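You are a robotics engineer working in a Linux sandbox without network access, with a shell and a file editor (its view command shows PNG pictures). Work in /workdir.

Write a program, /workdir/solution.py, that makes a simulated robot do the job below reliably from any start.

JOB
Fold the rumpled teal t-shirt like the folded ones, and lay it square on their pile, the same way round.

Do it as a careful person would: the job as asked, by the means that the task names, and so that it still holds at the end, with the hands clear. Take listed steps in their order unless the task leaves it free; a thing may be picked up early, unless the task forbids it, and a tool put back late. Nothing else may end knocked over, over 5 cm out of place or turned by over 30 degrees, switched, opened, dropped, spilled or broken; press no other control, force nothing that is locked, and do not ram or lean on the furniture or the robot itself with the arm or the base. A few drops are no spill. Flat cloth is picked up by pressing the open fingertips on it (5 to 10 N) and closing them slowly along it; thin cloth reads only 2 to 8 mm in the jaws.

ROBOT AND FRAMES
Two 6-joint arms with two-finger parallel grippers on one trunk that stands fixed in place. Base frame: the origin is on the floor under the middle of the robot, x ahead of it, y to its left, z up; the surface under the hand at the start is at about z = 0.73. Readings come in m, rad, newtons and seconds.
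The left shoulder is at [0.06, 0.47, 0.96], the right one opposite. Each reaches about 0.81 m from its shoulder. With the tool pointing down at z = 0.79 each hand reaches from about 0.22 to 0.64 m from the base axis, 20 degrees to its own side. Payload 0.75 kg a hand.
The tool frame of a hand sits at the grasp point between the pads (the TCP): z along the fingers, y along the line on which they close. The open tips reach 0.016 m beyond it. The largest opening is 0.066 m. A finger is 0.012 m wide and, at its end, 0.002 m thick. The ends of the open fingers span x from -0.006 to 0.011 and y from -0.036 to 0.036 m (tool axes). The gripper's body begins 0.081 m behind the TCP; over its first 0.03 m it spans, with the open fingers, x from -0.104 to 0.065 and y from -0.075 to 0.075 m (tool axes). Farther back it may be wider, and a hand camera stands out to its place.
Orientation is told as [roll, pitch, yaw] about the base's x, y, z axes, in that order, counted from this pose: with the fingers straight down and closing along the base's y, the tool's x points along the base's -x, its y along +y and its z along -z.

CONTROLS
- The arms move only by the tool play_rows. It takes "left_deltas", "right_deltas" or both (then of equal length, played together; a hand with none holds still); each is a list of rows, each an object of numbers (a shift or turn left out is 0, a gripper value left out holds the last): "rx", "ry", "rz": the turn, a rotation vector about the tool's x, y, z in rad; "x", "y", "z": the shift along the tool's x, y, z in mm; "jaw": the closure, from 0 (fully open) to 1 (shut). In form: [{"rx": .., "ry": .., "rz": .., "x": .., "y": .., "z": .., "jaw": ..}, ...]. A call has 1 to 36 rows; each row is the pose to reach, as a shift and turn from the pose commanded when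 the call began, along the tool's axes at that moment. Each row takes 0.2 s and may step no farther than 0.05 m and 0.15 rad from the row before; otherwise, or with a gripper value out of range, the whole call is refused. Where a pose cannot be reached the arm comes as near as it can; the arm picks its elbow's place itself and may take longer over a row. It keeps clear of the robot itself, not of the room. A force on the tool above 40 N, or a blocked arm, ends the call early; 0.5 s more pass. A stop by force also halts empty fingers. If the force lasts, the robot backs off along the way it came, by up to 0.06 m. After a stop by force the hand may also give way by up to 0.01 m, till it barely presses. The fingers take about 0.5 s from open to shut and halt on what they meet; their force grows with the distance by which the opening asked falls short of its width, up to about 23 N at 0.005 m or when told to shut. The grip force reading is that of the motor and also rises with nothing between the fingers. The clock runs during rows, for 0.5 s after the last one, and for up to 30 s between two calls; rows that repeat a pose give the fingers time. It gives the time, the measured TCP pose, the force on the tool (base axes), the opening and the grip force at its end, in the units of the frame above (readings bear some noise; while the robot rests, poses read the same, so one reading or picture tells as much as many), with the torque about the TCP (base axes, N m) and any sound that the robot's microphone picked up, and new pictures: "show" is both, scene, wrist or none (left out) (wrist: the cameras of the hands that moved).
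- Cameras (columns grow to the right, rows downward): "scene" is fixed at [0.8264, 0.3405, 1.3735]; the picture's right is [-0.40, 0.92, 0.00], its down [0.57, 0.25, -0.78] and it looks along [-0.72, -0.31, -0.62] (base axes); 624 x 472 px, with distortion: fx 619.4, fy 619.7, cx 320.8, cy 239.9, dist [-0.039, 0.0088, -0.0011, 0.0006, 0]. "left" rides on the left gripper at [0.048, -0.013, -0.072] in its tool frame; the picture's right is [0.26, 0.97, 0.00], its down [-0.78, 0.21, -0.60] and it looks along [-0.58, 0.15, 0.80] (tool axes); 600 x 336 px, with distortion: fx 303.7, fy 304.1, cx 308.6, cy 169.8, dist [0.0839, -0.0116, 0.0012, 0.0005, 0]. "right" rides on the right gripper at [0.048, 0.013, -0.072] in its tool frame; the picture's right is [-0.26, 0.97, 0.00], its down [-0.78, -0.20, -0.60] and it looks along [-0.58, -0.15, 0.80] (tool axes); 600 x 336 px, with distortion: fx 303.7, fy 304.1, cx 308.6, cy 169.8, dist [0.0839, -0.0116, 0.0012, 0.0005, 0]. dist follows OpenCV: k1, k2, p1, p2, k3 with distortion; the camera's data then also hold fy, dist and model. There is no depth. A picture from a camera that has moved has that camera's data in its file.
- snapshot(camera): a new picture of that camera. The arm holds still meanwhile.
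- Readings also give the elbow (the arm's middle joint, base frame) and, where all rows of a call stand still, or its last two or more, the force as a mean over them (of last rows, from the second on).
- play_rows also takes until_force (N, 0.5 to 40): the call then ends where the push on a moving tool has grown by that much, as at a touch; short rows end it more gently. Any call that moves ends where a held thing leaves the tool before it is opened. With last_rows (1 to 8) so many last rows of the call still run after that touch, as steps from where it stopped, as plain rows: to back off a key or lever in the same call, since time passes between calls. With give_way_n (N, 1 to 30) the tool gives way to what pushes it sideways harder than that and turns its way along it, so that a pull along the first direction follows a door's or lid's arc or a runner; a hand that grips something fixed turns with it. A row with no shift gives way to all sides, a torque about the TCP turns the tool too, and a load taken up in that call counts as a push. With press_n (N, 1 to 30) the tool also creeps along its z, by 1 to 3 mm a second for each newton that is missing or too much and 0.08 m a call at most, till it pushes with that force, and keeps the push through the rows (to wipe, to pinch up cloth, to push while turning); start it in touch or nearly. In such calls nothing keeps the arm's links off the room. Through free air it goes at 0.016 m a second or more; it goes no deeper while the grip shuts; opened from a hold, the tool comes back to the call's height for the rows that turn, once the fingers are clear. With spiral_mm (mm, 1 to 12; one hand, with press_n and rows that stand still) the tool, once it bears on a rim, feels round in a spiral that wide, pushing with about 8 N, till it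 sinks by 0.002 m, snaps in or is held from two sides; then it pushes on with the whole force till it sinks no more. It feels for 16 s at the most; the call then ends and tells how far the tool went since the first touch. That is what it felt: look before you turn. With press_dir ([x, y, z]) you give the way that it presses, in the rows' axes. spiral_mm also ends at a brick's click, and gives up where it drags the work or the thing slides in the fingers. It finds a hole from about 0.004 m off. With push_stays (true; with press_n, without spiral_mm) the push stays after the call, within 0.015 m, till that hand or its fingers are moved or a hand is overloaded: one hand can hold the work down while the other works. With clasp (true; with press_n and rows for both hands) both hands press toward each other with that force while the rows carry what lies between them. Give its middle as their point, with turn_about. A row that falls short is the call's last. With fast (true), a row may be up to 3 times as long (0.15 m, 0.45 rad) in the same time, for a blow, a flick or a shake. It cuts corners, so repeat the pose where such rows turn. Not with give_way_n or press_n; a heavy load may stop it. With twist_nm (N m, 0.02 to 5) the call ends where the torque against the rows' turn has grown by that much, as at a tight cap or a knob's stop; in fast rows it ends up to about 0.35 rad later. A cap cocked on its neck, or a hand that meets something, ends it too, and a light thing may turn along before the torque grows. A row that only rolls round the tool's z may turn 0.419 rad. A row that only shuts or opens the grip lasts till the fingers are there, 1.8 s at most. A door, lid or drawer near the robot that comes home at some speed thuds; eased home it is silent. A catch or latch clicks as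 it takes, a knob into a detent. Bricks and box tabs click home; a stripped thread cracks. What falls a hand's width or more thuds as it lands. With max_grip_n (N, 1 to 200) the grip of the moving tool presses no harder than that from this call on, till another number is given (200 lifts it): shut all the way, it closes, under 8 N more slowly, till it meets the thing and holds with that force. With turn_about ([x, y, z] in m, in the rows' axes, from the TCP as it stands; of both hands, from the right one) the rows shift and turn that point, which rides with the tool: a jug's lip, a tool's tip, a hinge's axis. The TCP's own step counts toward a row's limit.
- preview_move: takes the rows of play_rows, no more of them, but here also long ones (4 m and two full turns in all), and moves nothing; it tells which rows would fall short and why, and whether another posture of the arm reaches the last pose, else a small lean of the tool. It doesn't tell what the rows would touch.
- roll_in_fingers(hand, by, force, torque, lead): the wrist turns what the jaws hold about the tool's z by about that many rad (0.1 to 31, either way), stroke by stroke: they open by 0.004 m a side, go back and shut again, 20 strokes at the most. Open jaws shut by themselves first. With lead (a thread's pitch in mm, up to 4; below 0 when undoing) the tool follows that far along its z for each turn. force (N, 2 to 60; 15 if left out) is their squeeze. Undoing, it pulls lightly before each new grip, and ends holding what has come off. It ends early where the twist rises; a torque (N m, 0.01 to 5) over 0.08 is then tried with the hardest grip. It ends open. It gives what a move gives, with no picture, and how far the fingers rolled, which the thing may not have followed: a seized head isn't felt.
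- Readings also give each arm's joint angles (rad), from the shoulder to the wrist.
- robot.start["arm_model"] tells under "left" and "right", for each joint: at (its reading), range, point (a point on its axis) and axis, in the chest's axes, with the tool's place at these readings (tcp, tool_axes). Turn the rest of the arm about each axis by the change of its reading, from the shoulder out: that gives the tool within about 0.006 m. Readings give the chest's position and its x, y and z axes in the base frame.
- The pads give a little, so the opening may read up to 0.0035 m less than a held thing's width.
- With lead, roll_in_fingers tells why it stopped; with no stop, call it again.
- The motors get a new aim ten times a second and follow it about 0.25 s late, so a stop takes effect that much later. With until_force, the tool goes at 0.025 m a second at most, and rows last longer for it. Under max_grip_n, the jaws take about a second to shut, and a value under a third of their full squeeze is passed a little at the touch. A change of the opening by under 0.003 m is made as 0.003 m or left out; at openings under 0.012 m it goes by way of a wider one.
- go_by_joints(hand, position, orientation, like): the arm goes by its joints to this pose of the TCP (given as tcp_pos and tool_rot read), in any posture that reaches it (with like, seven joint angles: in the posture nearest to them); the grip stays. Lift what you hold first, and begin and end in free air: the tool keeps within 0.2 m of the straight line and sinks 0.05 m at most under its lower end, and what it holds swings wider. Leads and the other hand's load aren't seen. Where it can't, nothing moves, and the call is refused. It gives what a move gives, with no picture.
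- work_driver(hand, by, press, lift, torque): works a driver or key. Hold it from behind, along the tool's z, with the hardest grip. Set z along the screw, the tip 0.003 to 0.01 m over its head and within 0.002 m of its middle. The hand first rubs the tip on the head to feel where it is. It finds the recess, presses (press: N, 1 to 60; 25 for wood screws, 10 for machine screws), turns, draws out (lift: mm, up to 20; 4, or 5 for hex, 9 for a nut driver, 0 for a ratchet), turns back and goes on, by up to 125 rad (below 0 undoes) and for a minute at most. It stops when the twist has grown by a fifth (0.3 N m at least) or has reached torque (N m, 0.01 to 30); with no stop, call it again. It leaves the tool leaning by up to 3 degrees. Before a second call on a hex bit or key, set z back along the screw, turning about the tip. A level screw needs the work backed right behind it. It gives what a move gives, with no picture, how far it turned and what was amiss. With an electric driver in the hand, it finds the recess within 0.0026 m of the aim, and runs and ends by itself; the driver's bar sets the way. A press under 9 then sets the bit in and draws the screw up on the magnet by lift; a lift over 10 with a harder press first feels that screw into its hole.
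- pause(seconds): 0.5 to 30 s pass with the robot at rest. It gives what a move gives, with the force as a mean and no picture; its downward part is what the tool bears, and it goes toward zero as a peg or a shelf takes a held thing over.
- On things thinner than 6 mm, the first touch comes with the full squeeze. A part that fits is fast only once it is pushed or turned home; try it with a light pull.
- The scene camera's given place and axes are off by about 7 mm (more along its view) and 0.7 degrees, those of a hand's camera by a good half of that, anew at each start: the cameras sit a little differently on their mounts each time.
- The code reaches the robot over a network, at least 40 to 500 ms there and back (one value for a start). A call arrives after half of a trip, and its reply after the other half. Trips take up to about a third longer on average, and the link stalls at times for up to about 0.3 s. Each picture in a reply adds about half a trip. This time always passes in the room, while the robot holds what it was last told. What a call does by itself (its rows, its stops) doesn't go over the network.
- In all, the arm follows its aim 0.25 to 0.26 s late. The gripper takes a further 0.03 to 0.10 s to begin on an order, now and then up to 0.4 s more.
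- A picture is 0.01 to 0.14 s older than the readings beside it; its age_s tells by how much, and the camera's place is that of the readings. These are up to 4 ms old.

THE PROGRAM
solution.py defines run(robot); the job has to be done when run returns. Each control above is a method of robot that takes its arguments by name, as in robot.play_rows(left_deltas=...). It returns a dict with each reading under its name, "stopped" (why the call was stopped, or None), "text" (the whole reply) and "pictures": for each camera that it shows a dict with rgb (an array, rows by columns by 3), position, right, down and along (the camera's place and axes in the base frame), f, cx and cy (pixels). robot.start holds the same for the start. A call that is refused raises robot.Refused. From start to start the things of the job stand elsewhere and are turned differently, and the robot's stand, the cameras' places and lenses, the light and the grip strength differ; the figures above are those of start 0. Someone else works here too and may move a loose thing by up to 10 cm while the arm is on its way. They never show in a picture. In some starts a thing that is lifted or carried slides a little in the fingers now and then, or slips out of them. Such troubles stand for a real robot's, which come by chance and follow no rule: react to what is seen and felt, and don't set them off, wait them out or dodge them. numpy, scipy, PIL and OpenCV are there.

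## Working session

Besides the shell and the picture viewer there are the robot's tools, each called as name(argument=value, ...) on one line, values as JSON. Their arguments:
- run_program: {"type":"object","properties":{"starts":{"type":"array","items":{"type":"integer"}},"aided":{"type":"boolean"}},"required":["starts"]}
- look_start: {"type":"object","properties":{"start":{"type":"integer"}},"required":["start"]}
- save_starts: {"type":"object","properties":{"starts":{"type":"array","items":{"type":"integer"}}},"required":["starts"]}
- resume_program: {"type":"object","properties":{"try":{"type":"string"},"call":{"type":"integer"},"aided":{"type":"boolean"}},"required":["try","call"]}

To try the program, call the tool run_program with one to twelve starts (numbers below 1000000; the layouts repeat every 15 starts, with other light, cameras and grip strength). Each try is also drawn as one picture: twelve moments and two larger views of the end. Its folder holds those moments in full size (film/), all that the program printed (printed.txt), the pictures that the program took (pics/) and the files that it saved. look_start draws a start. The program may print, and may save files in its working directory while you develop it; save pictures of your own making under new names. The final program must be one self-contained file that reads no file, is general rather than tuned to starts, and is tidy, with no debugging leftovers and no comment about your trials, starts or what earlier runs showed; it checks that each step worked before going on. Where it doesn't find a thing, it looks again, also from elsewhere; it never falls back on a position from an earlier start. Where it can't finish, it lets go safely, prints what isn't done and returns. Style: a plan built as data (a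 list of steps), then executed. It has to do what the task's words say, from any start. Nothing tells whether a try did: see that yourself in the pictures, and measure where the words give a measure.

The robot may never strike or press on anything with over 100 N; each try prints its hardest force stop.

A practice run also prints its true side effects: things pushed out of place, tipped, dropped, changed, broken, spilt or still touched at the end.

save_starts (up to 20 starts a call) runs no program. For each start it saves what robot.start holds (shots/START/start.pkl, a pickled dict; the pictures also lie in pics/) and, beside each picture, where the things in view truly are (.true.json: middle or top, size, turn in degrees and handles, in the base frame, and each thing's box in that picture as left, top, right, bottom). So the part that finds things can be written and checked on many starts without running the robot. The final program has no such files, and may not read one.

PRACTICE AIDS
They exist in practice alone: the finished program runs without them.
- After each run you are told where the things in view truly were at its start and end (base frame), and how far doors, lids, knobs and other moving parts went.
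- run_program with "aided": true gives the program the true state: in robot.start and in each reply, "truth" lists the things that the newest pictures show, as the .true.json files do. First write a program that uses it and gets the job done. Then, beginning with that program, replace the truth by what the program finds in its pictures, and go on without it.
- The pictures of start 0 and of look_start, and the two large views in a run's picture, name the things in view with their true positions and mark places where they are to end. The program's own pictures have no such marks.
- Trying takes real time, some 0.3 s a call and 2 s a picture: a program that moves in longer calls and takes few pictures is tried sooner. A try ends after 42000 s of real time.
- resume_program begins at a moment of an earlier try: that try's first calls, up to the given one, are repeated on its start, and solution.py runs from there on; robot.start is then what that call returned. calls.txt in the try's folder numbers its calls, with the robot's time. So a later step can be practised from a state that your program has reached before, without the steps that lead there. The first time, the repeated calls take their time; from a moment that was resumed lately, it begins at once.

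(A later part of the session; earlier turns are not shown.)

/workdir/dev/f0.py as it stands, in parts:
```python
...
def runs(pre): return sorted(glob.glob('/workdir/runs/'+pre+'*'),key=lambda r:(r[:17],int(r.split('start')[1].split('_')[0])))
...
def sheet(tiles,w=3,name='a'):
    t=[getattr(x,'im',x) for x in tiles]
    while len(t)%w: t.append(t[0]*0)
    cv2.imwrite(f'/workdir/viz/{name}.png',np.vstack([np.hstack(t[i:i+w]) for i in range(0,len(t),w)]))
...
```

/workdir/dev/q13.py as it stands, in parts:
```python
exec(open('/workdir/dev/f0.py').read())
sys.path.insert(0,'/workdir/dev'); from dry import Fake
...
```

View /workdir/viz/c.png

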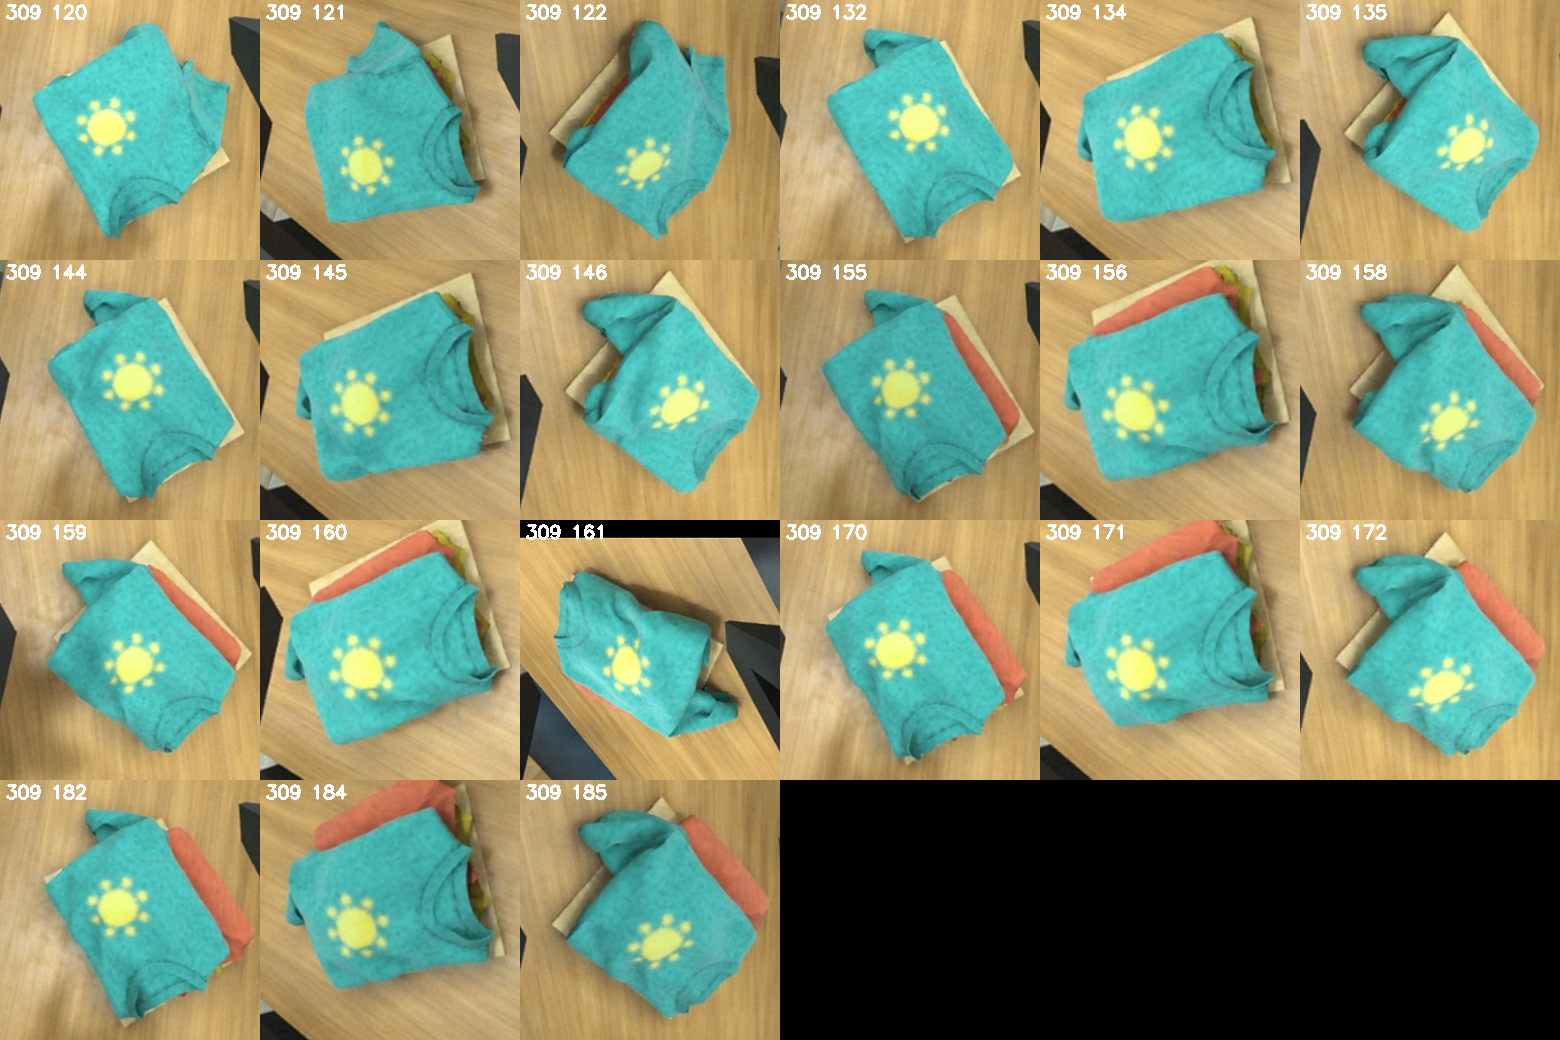

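View /workdir/viz/a.png

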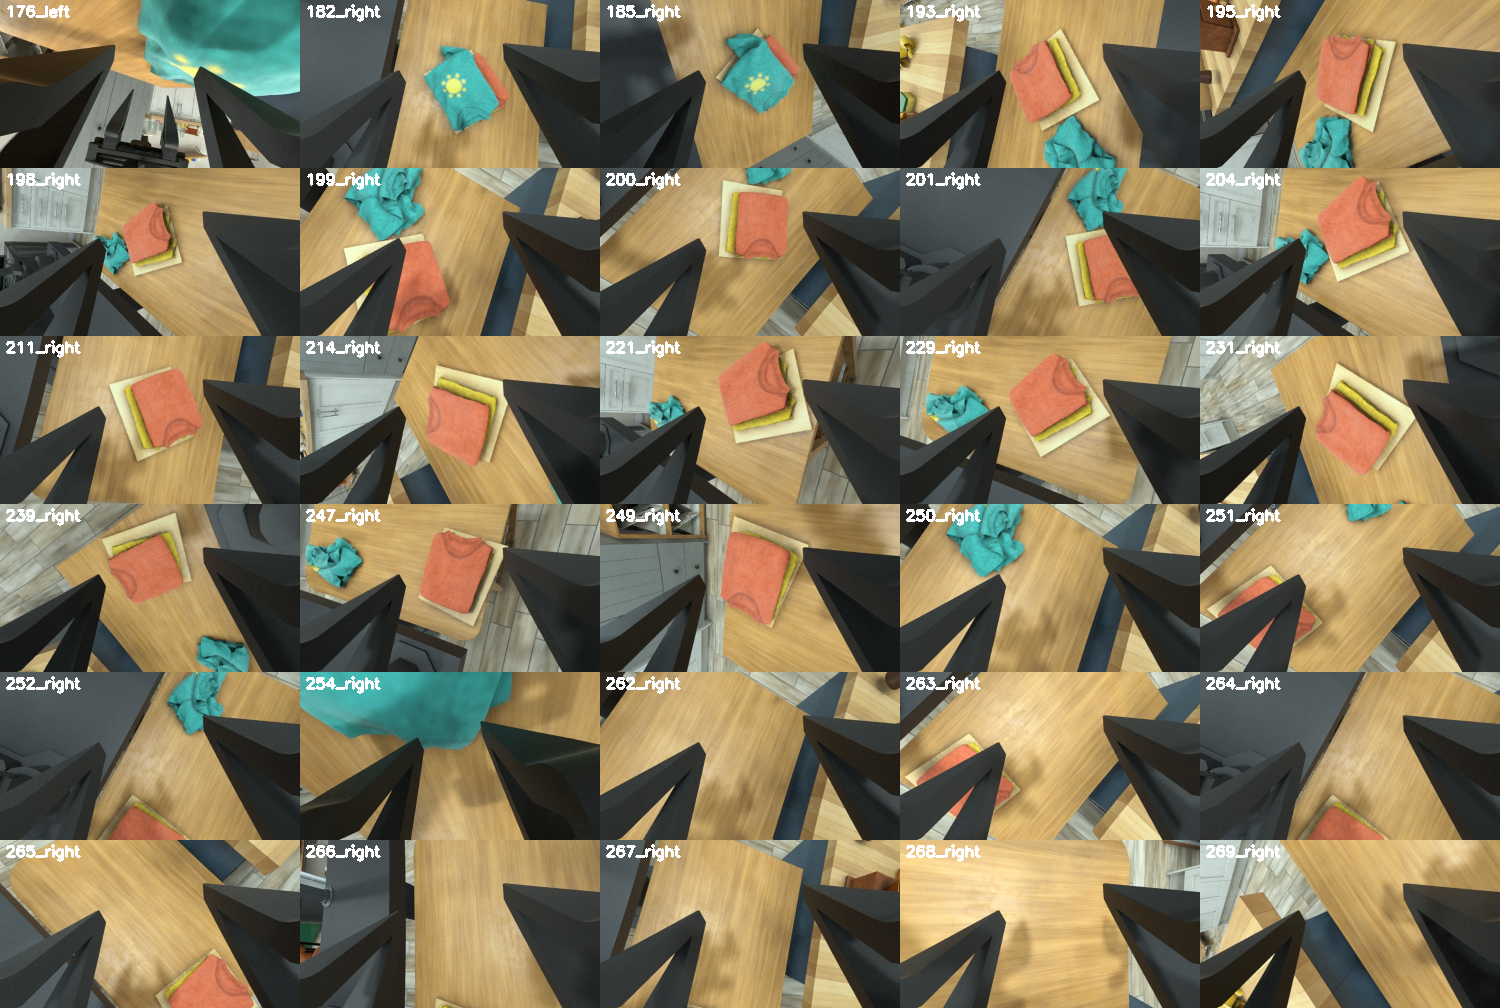

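```bash
cd /workdir; cat > dev/q15.py <<'E'
# chosen pictures of a run: q15.py RUN 107l,108r,... [scale] [name]
exec(open('/workdir/dev/f0.py').read())
r=runs(sys.argv[1])[0]; s=float(sys.argv[3]) if len(sys.argv)>3 else 0.62; T=[]
for n in sys.argv[2].split(','):
    f=f"{r}/pics/{int(n[:-1]):03d}_{'left' if n[-1]=='l' else 'right'}.png"
    t=cv2.resize(cv2.imread(f),None,fx=s,fy=s,interpolation=cv2.INTER_AREA); cv2.putText(t,n,(5,16),0,0.5,(255,255,255),2); T.append(t)
sheet(T,int(1500/(600*s)),sys.argv[4] if len(sys.argv)>4 else 'a')
E
python dev/q15.py 050_start309 56l,56r,57l,57r,67l,69l,70l,69r,107l,108l,109l,108r,111l,111r,125l,125r,137l,137r,149l,149r,250l,252l,254l,254r; ls runs/050_start309; cat runs/050_start309/pics/254_left.json; cat dev/f0.py
```

```text
calls.txt
film
film.png
pics
printed.txt
solution.py
{"position": [0.3449, 0.0825, 0.8578], "right": [-0.9463, -0.3228, -0.0129], "down": [-0.2772, 0.7909, 0.5455], "along": [-0.1659, 0.5198, -0.838], "f": 303.7, "cx": 308.6, "cy": 169.8, "fy": 304.1, "dist": [0.0839, -0.0116, 0.0012, 0.0005, 0], "model": "radial", "age_s": 0.026}import sys,pickle,time,glob,os
exec(''.join(open(f).read() for f in sorted(glob.glob('/workdir/src/p*.py'))))
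np.set_printoptions(precision=3,suppress=True,linewidth=170)
MEAN=[np.mean([pickle.load(open(f,'rb'))[k] for f in glob.glob('/workdir/dev/err_*.pkl')],0)*(np.arange(17)<11) for k in (0,1)]
def runs(pre): return sorted(glob.glob('/workdir/runs/'+pre+'*'),key=lambda r:(r[:17],int(r.split('start')[1].split('_')[0])))
def load(run):
    log=pickle.load(open(run+'/log.pkl','rb')) if os.path.exists(run+'/log.pkl') else [pickle.load(open(f,'rb')) for f in sorted(glob.glob(run+'/log/*.pkl'))]; arms=[Arm('left',1),Arm('right',-1)]
    f=f"/workdir/dev/err_{run.split('start')[1].split('_')[0]}.pkl"; E=pickle.load(open(f,'rb')) if os.path.exists(f) else MEAN
    for a,e in zip(arms,E): a.errors=e.copy()
    if os.path.exists(run+'/state.pkl'):
        S=pickle.load(open(run+'/state.pkl','rb'))
        for a,e,f in zip(arms,S['errors'],S['fingers']): a.errors=e; a.fingers=f
    def views(*idx):
        out=[]
        for i in idx:
            o=log[i]
            for a in arms:
                if a.name in (o.get('pictures') or {}):
                    j=i
                    while a.name+'_tcp_pos' not in log[j]: j-=1
                    a.take_reading(log[j]); v=View(a,o['pictures'][a.name]); v.r,v.g,v.b=np.moveaxis(v.rgb,-1,0); out.append(v)
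        return out
    return log,arms,views
class Tile:
    def __init__(s,views,c,half,z=0.735,n=500,label=''):
        for v in views: v.r,v.g,v.b=np.moveaxis(v.rgb,-1,0)
        s.g=Grid(c-half*(1+1j),c+half*(1+1j),2*half/n); s.n=n
        s.im=np.ascontiguousarray(np.stack(mosaic(views,s.g,z,'b','g','r')[:3],-1)[:n,:n][::-1,::-1].astype(np.uint8)); s.text(label)
    def text(s,t,row=0): cv2.putText(s.im,t,(5,18+18*row),0,0.55,(255,255,255),2)
    def px(s,p): i=(p-s.g.low)/s.g.cell; return (int(round(s.n-1-i.imag)),int(round(s.n-1-i.real)))
    def dot(s,p,col=(0,0,255),r=3):
        for q in np.atleast_1d(p): cv2.circle(s.im,s.px(q),r,col,-1)
    def line(s,P,col=(0,0,255),closed=False): cv2.polylines(s.im,[np.array([s.px(p) for p in P])],closed,col,1)
def sheet(tiles,w=3,name='a'):
    t=[getattr(x,'im',x) for x in tiles]
    while len(t)%w: t.append(t[0]*0)
    cv2.imwrite(f'/workdir/viz/{name}.png',np.vstack([np.hstack(t[i:i+w]) for i in range(0,len(t),w)]))
def teal(o):
    t=[t for t in o.get('truth',[]) if 'teal' in t['name']]; return t[0] if t else None
def box(F): return F.middle+F.collar*(np.array([1,1,-1,-1])*F.length/2+1j*np.array([1,-1,-1,1])*F.width/2)
def state(run): return pickle.load(open(run+'/state.pkl','rb'))
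if 'table' in Cloth.__init__.__code__.co_varnames[:3]:
    _Cloth=Cloth
    def Cloth(views,z=CLOTH_Z): return _Cloth(views,np.ones(ROOM_GRID.shape),z)
```

View /workdir/viz/a.png

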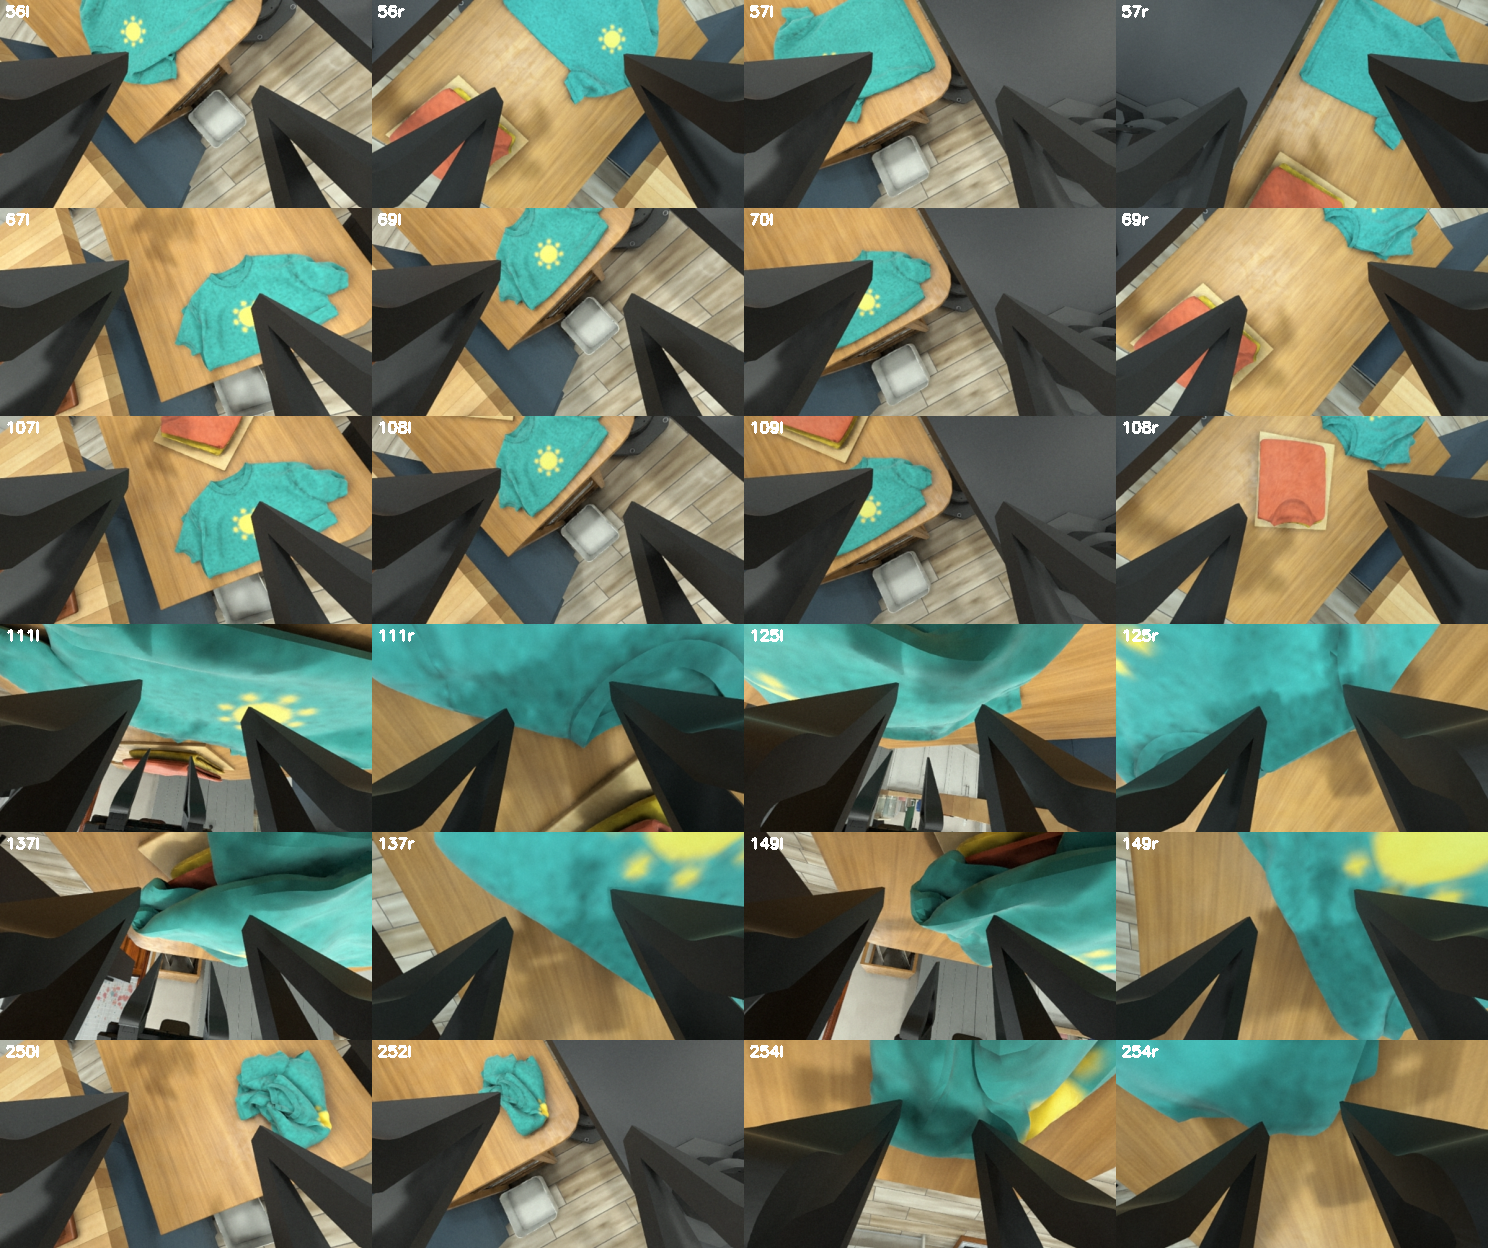

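```bash
cd /workdir; cat src/p4_plan.py
```

```text
# ---------------------------------------------------------------- choosing poses

# Postures for looking, the same for both hands but mirrored: x, y, z, yaw, pitch, roll.
OVERVIEWS = [(0.48, 0.14, 1.15, 0.6, -0.6, -0.6), (0.4, 0.3, 1.2, 0.4, -0.4, -0.4), (0.28, 0.29, 1.2, 0.7, -0.7, -0.3)]
SURVEY = [(0.3, 0.27, 1.15, 1.8, -0.8, -0.5), (0.53, 0.24, 1.05, 1.8, -0.8, 0.5), (0.38, 0.15, 1.25, 0.8, -0.5, -0.6),
          *OVERVIEWS, (0.41, 0.13, 0.98, -0.5, -0.4, -0.6), (0.5, 0.2, 0.98, -1.0, -0.3, 0.5),
          (0.57, 0.25, 0.98, -2.3, -0.1, 0.4), (0.54, 0.13, 0.98, -2.7, -0.2, 0.3), (0.54, 0.29, 0.98, -2.6, 0.1, 0.0),
          (0.37, 0.13, 1.25, -2.7, -0.9, 0.5), (0.29, 0.22, 1.15, 2.4, -0.8, -0.6)]


def posture(arm, x, y, z, yaw, pitch, roll):
    return Pose(np.array([x, y * arm.side, z]), tool_axes(yaw * arm.side, pitch, roll * arm.side))


def vantage(sample, points, z, earlier):
    """A pose from which the camera of a sample view sees these points whole, sharply and from a new side."""
    arm, random = sample.arm, np.random.default_rng(len(earlier))
    yaw, pitch, roll, distance, across, down = random.uniform(
        (-np.pi, -1.0, -0.7, 0.25, -0.25, -0.25), (np.pi, 0.6, 0.7, 0.6, 0.25, 0.05), (30000, 6)).T
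    axes = tool_axes(yaw, pitch, roll)
    camera = axes @ sample.mount.axes
    sight = np.einsum("nij,nj->ni", camera, at(across + 1j * down, 1.0))
    origin = at(points.mean(), z) - distance[:, None] * sight
    position = origin - axes @ sample.mount.position
    free = np.pad(~arm.fingers[1:-1, 1:-1], 1).astype(np.uint8)
    margin = cv2.remap(cv2.distanceTransform(free, cv2.DIST_L2, 3),
                       sample.pixels_of((at(points, z) - origin[:, None]) @ camera), None, cv2.INTER_NEAREST)
    slant = flat(sight) / -sight[:, 2]
    x, y, height = position.T
    cost = (arm.strain(position, axes, 0.88) + excess((0.97 - height) / 0.02) + excess((x - 0.72) / 0.03)
            + excess(-y * arm.side / 0.03) + excess((18 - margin) / 6).sum(1)
            + 5 * distance + np.abs(slant) ** 2 + 0.03 * ((arm.solve(position, axes)[0] - arm.angles) ** 2).sum(1))
    for view in earlier:
        ray = at(points.mean(), z) - view.camera().position
        cost += 4 * np.exp(-np.abs(slant - flat(ray) / -ray[2]) ** 2 / 0.4 ** 2)
    return Pose(position[cost.argmin()], axes[cost.argmin()])


# Fingertips with cloth between them: their middle and height, the line from the right hand to the left,
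# how far apart they are, and how far the fingers had best lean ahead, square to that line.
Hold = namedtuple("Hold", "middle z line span lean", defaults=(0.0, 0.0))


def tip_of(arm, hold):
    return at(hold.middle + arm.side * hold.line * hold.span / 2, hold.z)


def pinches(first, second, z=TABLE_Z):
    """The two ways of taking a pair of points, one with each hand."""
    return [Hold((first + second) / 2, z, sign * unit(first - second), np.abs(first - second)) for sign in (1, -1)]


class Leans:
    """Attitudes that a hand may take on a line of cloth, and how awkward it is to pinch in each.

    The fingers close across the line, and in the pinch their tips are level. `care` tells how much twisting
    the cloth matters, `stride` how far a joint may turn from one hold to the next.
    """

    def __init__(self, yaws, pitches, rolls, care, stride):
        self.care, self.stride = care, stride
        yaw, pitch, roll = (part.ravel() for part in np.meshgrid(yaws, pitches, rolls))
        self.axes = tool_axes(yaw, pitch, roll)
        self.ahead = np.arctan2(-self.axes[:, 1, 2], -self.axes[:, 2, 2])
        self.awkward = care * yaw ** 2 + pitch ** 2 + excess((np.abs(pitch) - 0.6) / 0.1)
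        self.pinching = np.flatnonzero(np.isclose(roll, 0) & (np.abs(pitch) < 0.8) & (care * yaw ** 2 < 2.5))


ROUGH = Leans([0.0], fan(0.9, 13), fan(1.4, 9), 6, 3.0)
WRY = Leans(fan(0.6, 5), fan(0.75, 11), [0.0], 6, 3.0)
FINE = Leans(fan(0.9, 13), fan(0.9, 13), fan(1.5, 21), 6, 1.2)
LOOSE = Leans(fan(1.5, 13), fan(0.9, 13), fan(1.5, 11), 0.4, 1.5)
ALOFT = Leans(fan(0.3, 3), fan(0.75, 7), fan(1.2, 9), 6, 3.0)


def crowding(arm, hold, axes):
    """Grows from 0 as the gripper's body nears the plane halfway to the other hand."""
    span = np.asarray(hold.span)[..., None]
    inward = -arm.side * flat(gripper_body(-FINGERTIP * axes[..., 2], axes)) / np.asarray(hold.line)[..., None, None]
    return (span > 0) * excess((inward.real.max(-1) + 0.014 - span / 2) / 0.005)


def route(arm, holds, leans, pile):
    """How hard it is to pinch at the first hold and go through the others, and the hand's axes at each.

    The fields of the holds may be arrays, to weigh many moves at once.
    """
    totals, attitudes, pinching = [], [], leans.pinching
    twist = leans.care * (1 - leans.axes[pinching, 0] @ leans.axes[:, 0].T)
    for facing in (1, -1):
        total, chosen, angles = 0, [], []
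        for hold in holds:
            axes = ((tool_axes(np.angle(facing * hold.line)) @ FINGERS_DOWN)[..., None, :, :]
                    @ (leans.axes if chosen else leans.axes[pinching]))
            tip = tip_of(arm, hold)[..., None, :]
            cost = 3 * arm.strain(tip - FINGERTIP * axes[..., 2], axes, pile=pile) + 3 * crowding(arm, hold, axes)
            if chosen:
                cost = cost + 0.25 * (facing * leans.ahead - np.asarray(hold.lean)[..., None]) ** 2
                cost = cost[..., None, :] + twist
                axes = np.take_along_axis(axes, cost.argmin(-1)[..., None, None], -3)
                total = total + cost.min(-1)
            else:
                total = cost + leans.awkward[pinching]
            chosen.append(axes)
            angles.append(arm.solve(tip - FINGERTIP * axes[..., 2], axes)[0])
        totals.append(total + 10 * excess(np.abs(np.diff(angles, axis=0)) - leans.stride).sum((0, -1)))
        attitudes.append(np.stack(chosen, -3))
    totals, attitudes = np.concatenate(totals, -1), np.concatenate(attitudes, -4)
    best = totals.argmin(-1)[..., None, None, None, None]
    return totals.min(-1), np.take_along_axis(attitudes, best, -4)[..., 0, :, :, :]


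def crossing(hold):
    """Grows from 0 as the hands cross over."""
    return excess((-hold.line.imag - 0.2) / 0.15)


def effort(arms, holds, leans=ROUGH, pile=None):
    """A rough measure of how hard these moves are."""
    return sum(route(arm, holds, leans, pile)[0] for arm in arms) + (len(arms) > 1) * crossing(holds[0])


def stretch(arms, holds):
    """A still rougher measure: it grows from 0 as the holds get too far from the shoulders."""
    return sum(excess((np.linalg.norm(tip_of(arm, hold) - arm.shoulder, axis=-1) - 0.72) / 0.03)
               for hold in holds for arm in arms)


def gap(poses):
    """The least distance between the middle lines of the two arms."""
    lines = []
    for arm, pose in poses.items():
        joints = arm.links(arm.solve(*pose)[0])[0]
        lines.append(np.r_[np.linspace(joints[2], joints[4], 7), np.linspace(joints[4], pose.position, 5)])
    return np.linalg.norm(lines[0][:, None] - lines[1], axis=-1).min() if len(lines) > 1 else np.inf


# How hard a move is, the poses of the hands at each hold, the number of the hold at which the cloth hangs before
# it is laid down, and what else speaks against the move.
Move = namedtuple("Move", "effort holds poses hang drawback", defaults=(0, 0.0))


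def cheapest(moves):
    return min(moves, key=lambda move: move.effort + move.drawback)


def plan_move(arms, lift, lay, leans=FINE, pile=None):
    holds = lift + lay
    cost, poses = 0, [{} for _ in holds]
    for arm in arms:
        own, attitudes = route(arm, holds, leans, pile)
        for hold, axes, stop in zip(holds, attitudes, poses):
            stop[arm] = Pose(tip_of(arm, hold) - FINGERTIP * axes[:, 2], axes)
        cost += own
    return Move(cost + sum(excess((0.135 - gap(stop)) / 0.01) for stop in poses), holds, poses, len(lift))


def swing_between(first, last):
    """The angle from one line of the hands to another, the way round that does not cross the arms."""
    return np.angle(last / 1j) - np.angle(first / 1j)


def lifting(pinch, hang, clear):
    """Holds that take the cloth from the pinch straight up by `clear` and then round to where it hangs."""
    swing = swing_between(pinch.line, hang.line)
    count = max(3, int(np.ceil(abs(swing) / 0.45)))
    return [pinch] + [Hold(pinch.middle + share * (hang.middle - pinch.middle),
                           pinch.z + max(np.sqrt(share) * (hang.z - pinch.z), clear),
                           pinch.line * np.exp(1j * share * swing),
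                           pinch.span + share * (hang.span - pinch.span), share * hang.lean)
                      for share in np.arange(count) / count]


# How cloth is laid down by dragging it: the span of the hands; their way, as distance still to go and
# height; the outline that the cloth will have, as distance behind the hands + i * place along their line;
# and how far it is first lifted straight up.
Drape = namedtuple("Drape", "span way outline clear", defaults=(0.06,))


def drape_holds(drape, middle, line, trail, floor=TABLE_Z):
    return [Hold(middle - 1j * line * trail * behind, floor + height, line, drape.span, 0.5 * trail)
            for behind, height in drape.way]


def cramp(room, points):
    """Grows from 0 as cloth at these points nears the bounds of the room."""
    margin = ROOM_GRID.sample(room, points)
    return (excess((0.015 - margin) / 0.012) + 0.15 * excess(1 - margin / 0.06)).sum(0)


def plan_drape(arms, room, pinch, drape, trail, afterwards, leans=FINE):
    """The best move that takes the cloth at the pinch and lays it down again within the room.

    The cloth comes to lie ahead of the hands' line if `trail` is 1 and behind it if -1. `afterwards` tells how
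    hard the next step would be, given a function that places points of the drape's outline on the table.
    """
    middles, lines = (part.ravel() for part in np.meshgrid(
        ROOM_GRID.points[::5, ::5][room[::5, ::5] > 0], 1j * np.exp(1j * np.radians(np.arange(-96, 97, 8)))))

    def place(local, part=slice(None)):
        return middles[part] + lines[part] * (local.imag - 1j * trail * local.real)

    cost = cramp(room, place(drape.outline[:, None])) + 0.3 * swing_between(pinch.line, lines) ** 2
    far = stretch(arms, drape_holds(drape, middles, lines, trail))
    best = np.argsort(cost + far)[:4000]
    middles, lines, cost, far = middles[best], lines[best], cost[best], far[best]
    cost = cost + np.concatenate([afterwards(partial(place, part=slice(k, k + 500))) for k in range(0, len(cost), 500)])
    best = np.argsort(cost + far)[:500]
    middles, lines, cost = middles[best], lines[best], cost[best]
    holds = drape_holds(drape, middles, lines, trail)
    rough = cost + effort(arms, [holds[-1] if leans is LOOSE else pinch._replace(line=pinch.line + 0 * lines)] + holds,
                          ROUGH)
    moves = []
    for k in np.argsort(rough)[:8]:
        holds = drape_holds(drape, middles[k], lines[k], trail)
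        moves.append(plan_move(arms, lifting(pinch, holds[0], drape.clear), holds, leans)._replace(drawback=cost[k]))
    return cheapest(moves)


# The board is dragged outward by a fingertip on its rim, where a slip does no harm, and pushed inward by an edge.
# For each: how far beyond the edge and how high it is touched, the run-up, the downward force, the way per row, the
# bearings from straight inward, how well the board follows along the edge, and how readily it turns (see `strokes`).
Touch = namedtuple("Touch", "margin z run_up force step bearings follows turns")
PUSH_CONE = 0.5
DRAG = Touch(-0.014, BOARD_Z, 0.0, 12, 0.022, np.pi + fan(1.65, 25), 0.93, (28, 19))
PUSH = Touch(0.002, TABLE_Z, 0.011, 5, 0.011, fan(PUSH_CONE, 9), 0.7, (28, 28))
# How far from its corners the board is touched, and how far from its middle its friction acts.
CORNER_GAP, GYRATION = 0.025, 0.14
# A finger on the rim leans away from the shirts by at least this slope; tilted too far, its tip has no hold.
RIM_LEAN, MOST_TILT = 0.38, 0.68


def strokes(touch, outward):
    """Straight slides by one edge of the board, in the board's frame.

    For each: where the fingertip is set down and where it ends, the way to the shirts, how the board shifts and
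    turns, and what speaks against it. A stroke across the edge turns the board the more, the nearer to a corner
    it acts; a stroke along the edge turns it less.
    """
    depth, extent = (BOARD_WIDTH / 2, BOARD_LENGTH / 2) if outward.imag else (BOARD_LENGTH / 2, BOARD_WIDTH / 2)
    places, lengths, bearings = (part.ravel() for part in np.meshgrid(
        fan(extent - CORNER_GAP, 7), np.linspace(0.02, 0.16, 9), touch.bearings))
    spots, ways, frame = places + 1j * (depth + touch.margin), -1j * np.exp(1j * bearings), -1j * outward
    followed, slants = lengths * (touch.follows * ways.real + 1j * ways.imag), 1
    for _ in range(4):
        step = followed / slants / 4
        angle = touch.turns[0] * spots.real * step.imag - touch.turns[1] * spots.imag * step.real
        slants = slants * np.exp(1j * angle)
    glancing = (touch is PUSH) * excess((np.abs(bearings - np.angle(slants)) - PUSH_CONE) / 0.12)
    return np.array([frame * (spots - touch.run_up * ways), frame * (spots + (lengths + 0.012) * ways),
                     -outward + 0 * spots, frame * (spots * (1 - slants) + followed), slants, glancing])


def slide_length(board, goal, side):
    """About how far the board has to be slid, by the rim on one side, to come to a goal; a turn may take a detour."""
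    slant = np.angle(goal.collar / board.collar)
    shift = (goal.middle - board.middle) / (board.collar * np.exp(0.5j * slant))
    twist = GYRATION ** 2 * slant + side * shift.real * BOARD_WIDTH / 3
    return np.hypot(shift.real, np.maximum(np.abs(shift.imag), np.abs(twist) / (BOARD_LENGTH / 2 - CORNER_GAP)))


def rim_attitudes(inwards, count):
    """Attitudes for the shut fingers at the rim, the shirts lying toward `inwards`; how awkward each is, and the
    way up from there. The fingers had best turn their flat side to the shirts."""
    axes = tool_axes(*(part.ravel() for part in np.meshgrid(
        np.linspace(-np.pi, np.pi, 2 * count - 2, endpoint=False), fan(MOST_TILT, count), fan(MOST_TILT, count))))
    lean = (flat(axes[..., 2]) / inwards[:, None]).real.min(0) / -axes[:, 2, 2]
    axes = axes[(lean > RIM_LEAN) & (-axes[:, 2, 2] > np.cos(MOST_TILT))]
    awkward = 12 * (1 + axes[:, 2, 2]) + 6 * (flat(axes[..., 0]) / inwards[0]).real ** 2
    return axes, awkward, 0.11 * UP - 0.06 * axes[..., 2]


class RimReach:
    """Maps of how hard it is for each hand to touch the rim, one for each way that the shirts may lie from there."""

    GRID, WAYS = Grid(0.17 - 0.65j, 0.9 + 0.25j, 0.03), 18

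    def __init__(self, arms):
        self.maps = np.zeros((len(arms), self.WAYS + 1, *self.GRID.shape))
        for k, inward in enumerate(np.exp(1j * np.linspace(-np.pi, np.pi, self.WAYS + 1))):
            axes, awkward, lift = rim_attitudes(np.array([inward]), 7)
            down = at(self.GRID.points, BOARD_Z)[..., None, :] - FINGERTIP * axes[..., 2]
            for own, arm in zip(self.maps, arms):
                own[k] = np.sqrt((3 * arm.strain(down, axes) + arm.strain(down + lift, axes) + awkward / 2).min(-1))

    def effort(self, points, inwards):
        """How hard it is for the better hand to go from one point of the rim to another."""
        index = (points - self.GRID.low) / self.GRID.cell
        where = np.broadcast_arrays((np.angle(inwards) / np.pi + 1) * self.WAYS / 2, index.real, index.imag)
        return np.min([(map_coordinates(own, where, order=1, mode="nearest") ** 2).sum(0) for own in self.maps], 0)


# Where the fingertip is set down and where it ends, the way to the shirts at each, how it touches,
# and where the board then lies.
Slide = namedtuple("Slide", "points inwards touch board")


def first_slide(reach, board, goal, gain, side, hindrance):
    """Search for the fewest straight slides that bring the board close to a goal.

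    Returns the first of them, or None if the board is close enough. Getting there is worth at least `gain` slides.
    `hindrance` tells what speaks against places of the board and of the fingertip.
    """
    def distance(boards):
        return (np.abs(boards.middle - goal.middle) / 0.012) ** 2 + (np.angle(boards.collar / goal.collar) / 0.13) ** 2

    def miss(boards):
        return distance(boards) * max(1, gain / (distance(board) + 0.5))

    drags, pushes = strokes(DRAG, 1j * side), [strokes(PUSH, edge) for edge in (1j * side, 1, -1)]
    downs, ups, inward, shifts, slants, glancing = np.hstack([drags] + pushes)
    # For each place reached: the board's middle and collar, the first stroke, the cost so far and that expected in all.
    waiting, visited = np.array([[board.middle, board.collar, -1, 0, 0]]), []
    best, slides = (miss(board) - 1, None), None
    for _ in range(40):
        cells = np.round(waiting[:, 0] / 0.025) + 100 * np.round(np.angle(waiting[:, 1]) / 0.1)
        fresh = np.setdiff1d(np.unique(cells, return_index=True)[1], np.flatnonzero(np.isin(cells, visited)))
        if not len(fresh):
            break
        visited.extend(cells[fresh[:30]])
        before, stroke = (part.ravel() for part in np.meshgrid(fresh[:30], np.arange(len(shifts))))
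        middles, collars, firsts, costs, _ = waiting[before].T
        ends = board._replace(middle=middles + collars * shifts[stroke], collar=collars * slants[stroke])
        points = middles + collars * np.array([downs[stroke], ups[stroke]])
        inwards = inward[stroke] * np.array([collars, ends.collar])
        to_go = slide_length(ends, goal, side)
        costs = ((costs + glancing[stroke]).real + 0.5 + 4 * to_go
                 + 0.4 * reach.effort(points, inwards) + hindrance(ends, points))
        slides, firsts = (slides, firsts.real.astype(int)) if slides else ((points, inwards, ends), stroke)
        totals = costs + miss(ends)
        if totals.min() < best[0]:
            best = (totals.min(), firsts[totals.argmin()])
        reached = np.c_[ends.middle, ends.collar, firsts, costs, costs + 12 * to_go]
        waiting = np.r_[waiting[fresh[30:]], reached[costs < 40]]
        waiting = waiting[np.argsort(waiting[:, 4].real)][:np.sum(waiting[:, 4].real < best[0])]
    (points, inwards, ends), first = slides, best[1]
    if first is None:
        return None
    return Slide(points[:, first], inwards[:, first], DRAG if first < drags.shape[1] else PUSH, some(ends, first))


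def poking(arm, slide):
    """A move in one attitude: down with the shut fingers on the slide's first point, along to its last, and up."""
    axes, awkward, lift = rim_attitudes(slide.inwards, 19)
    ends = np.array([(-0.006, 0.0, FINGERTIP), (0.011, 0.0, FINGERTIP)]) @ np.swapaxes(axes, -1, -2)
    end = np.take_along_axis(ends, ends[..., 2].argmin(-1)[:, None, None], 1)[:, 0]
    way = at(np.linspace(*slide.points, 4), slide.touch.z)[:, None] - end
    pressed = way[[0, -1]] - 0.02 * UP
    way = np.r_[way[:1] + lift, way, way[-1:] + lift]
    angles = arm.solve(way, axes)[0]
    cost = (arm.strain(way, axes).sum(0) + arm.strain(pressed, axes, 0.0).sum(0) + awkward
            + 0.02 * ((angles[0] - arm.angles) ** 2).sum(1)
            + 10 * excess(np.abs(np.diff(angles, axis=0)) - 1).sum((0, 2)))
    best = cost.argmin()
    return Move(cost[best], slide.points, [{arm: Pose(position, axes[best])} for position in way[[0, 1, -2, -1], best]])
```

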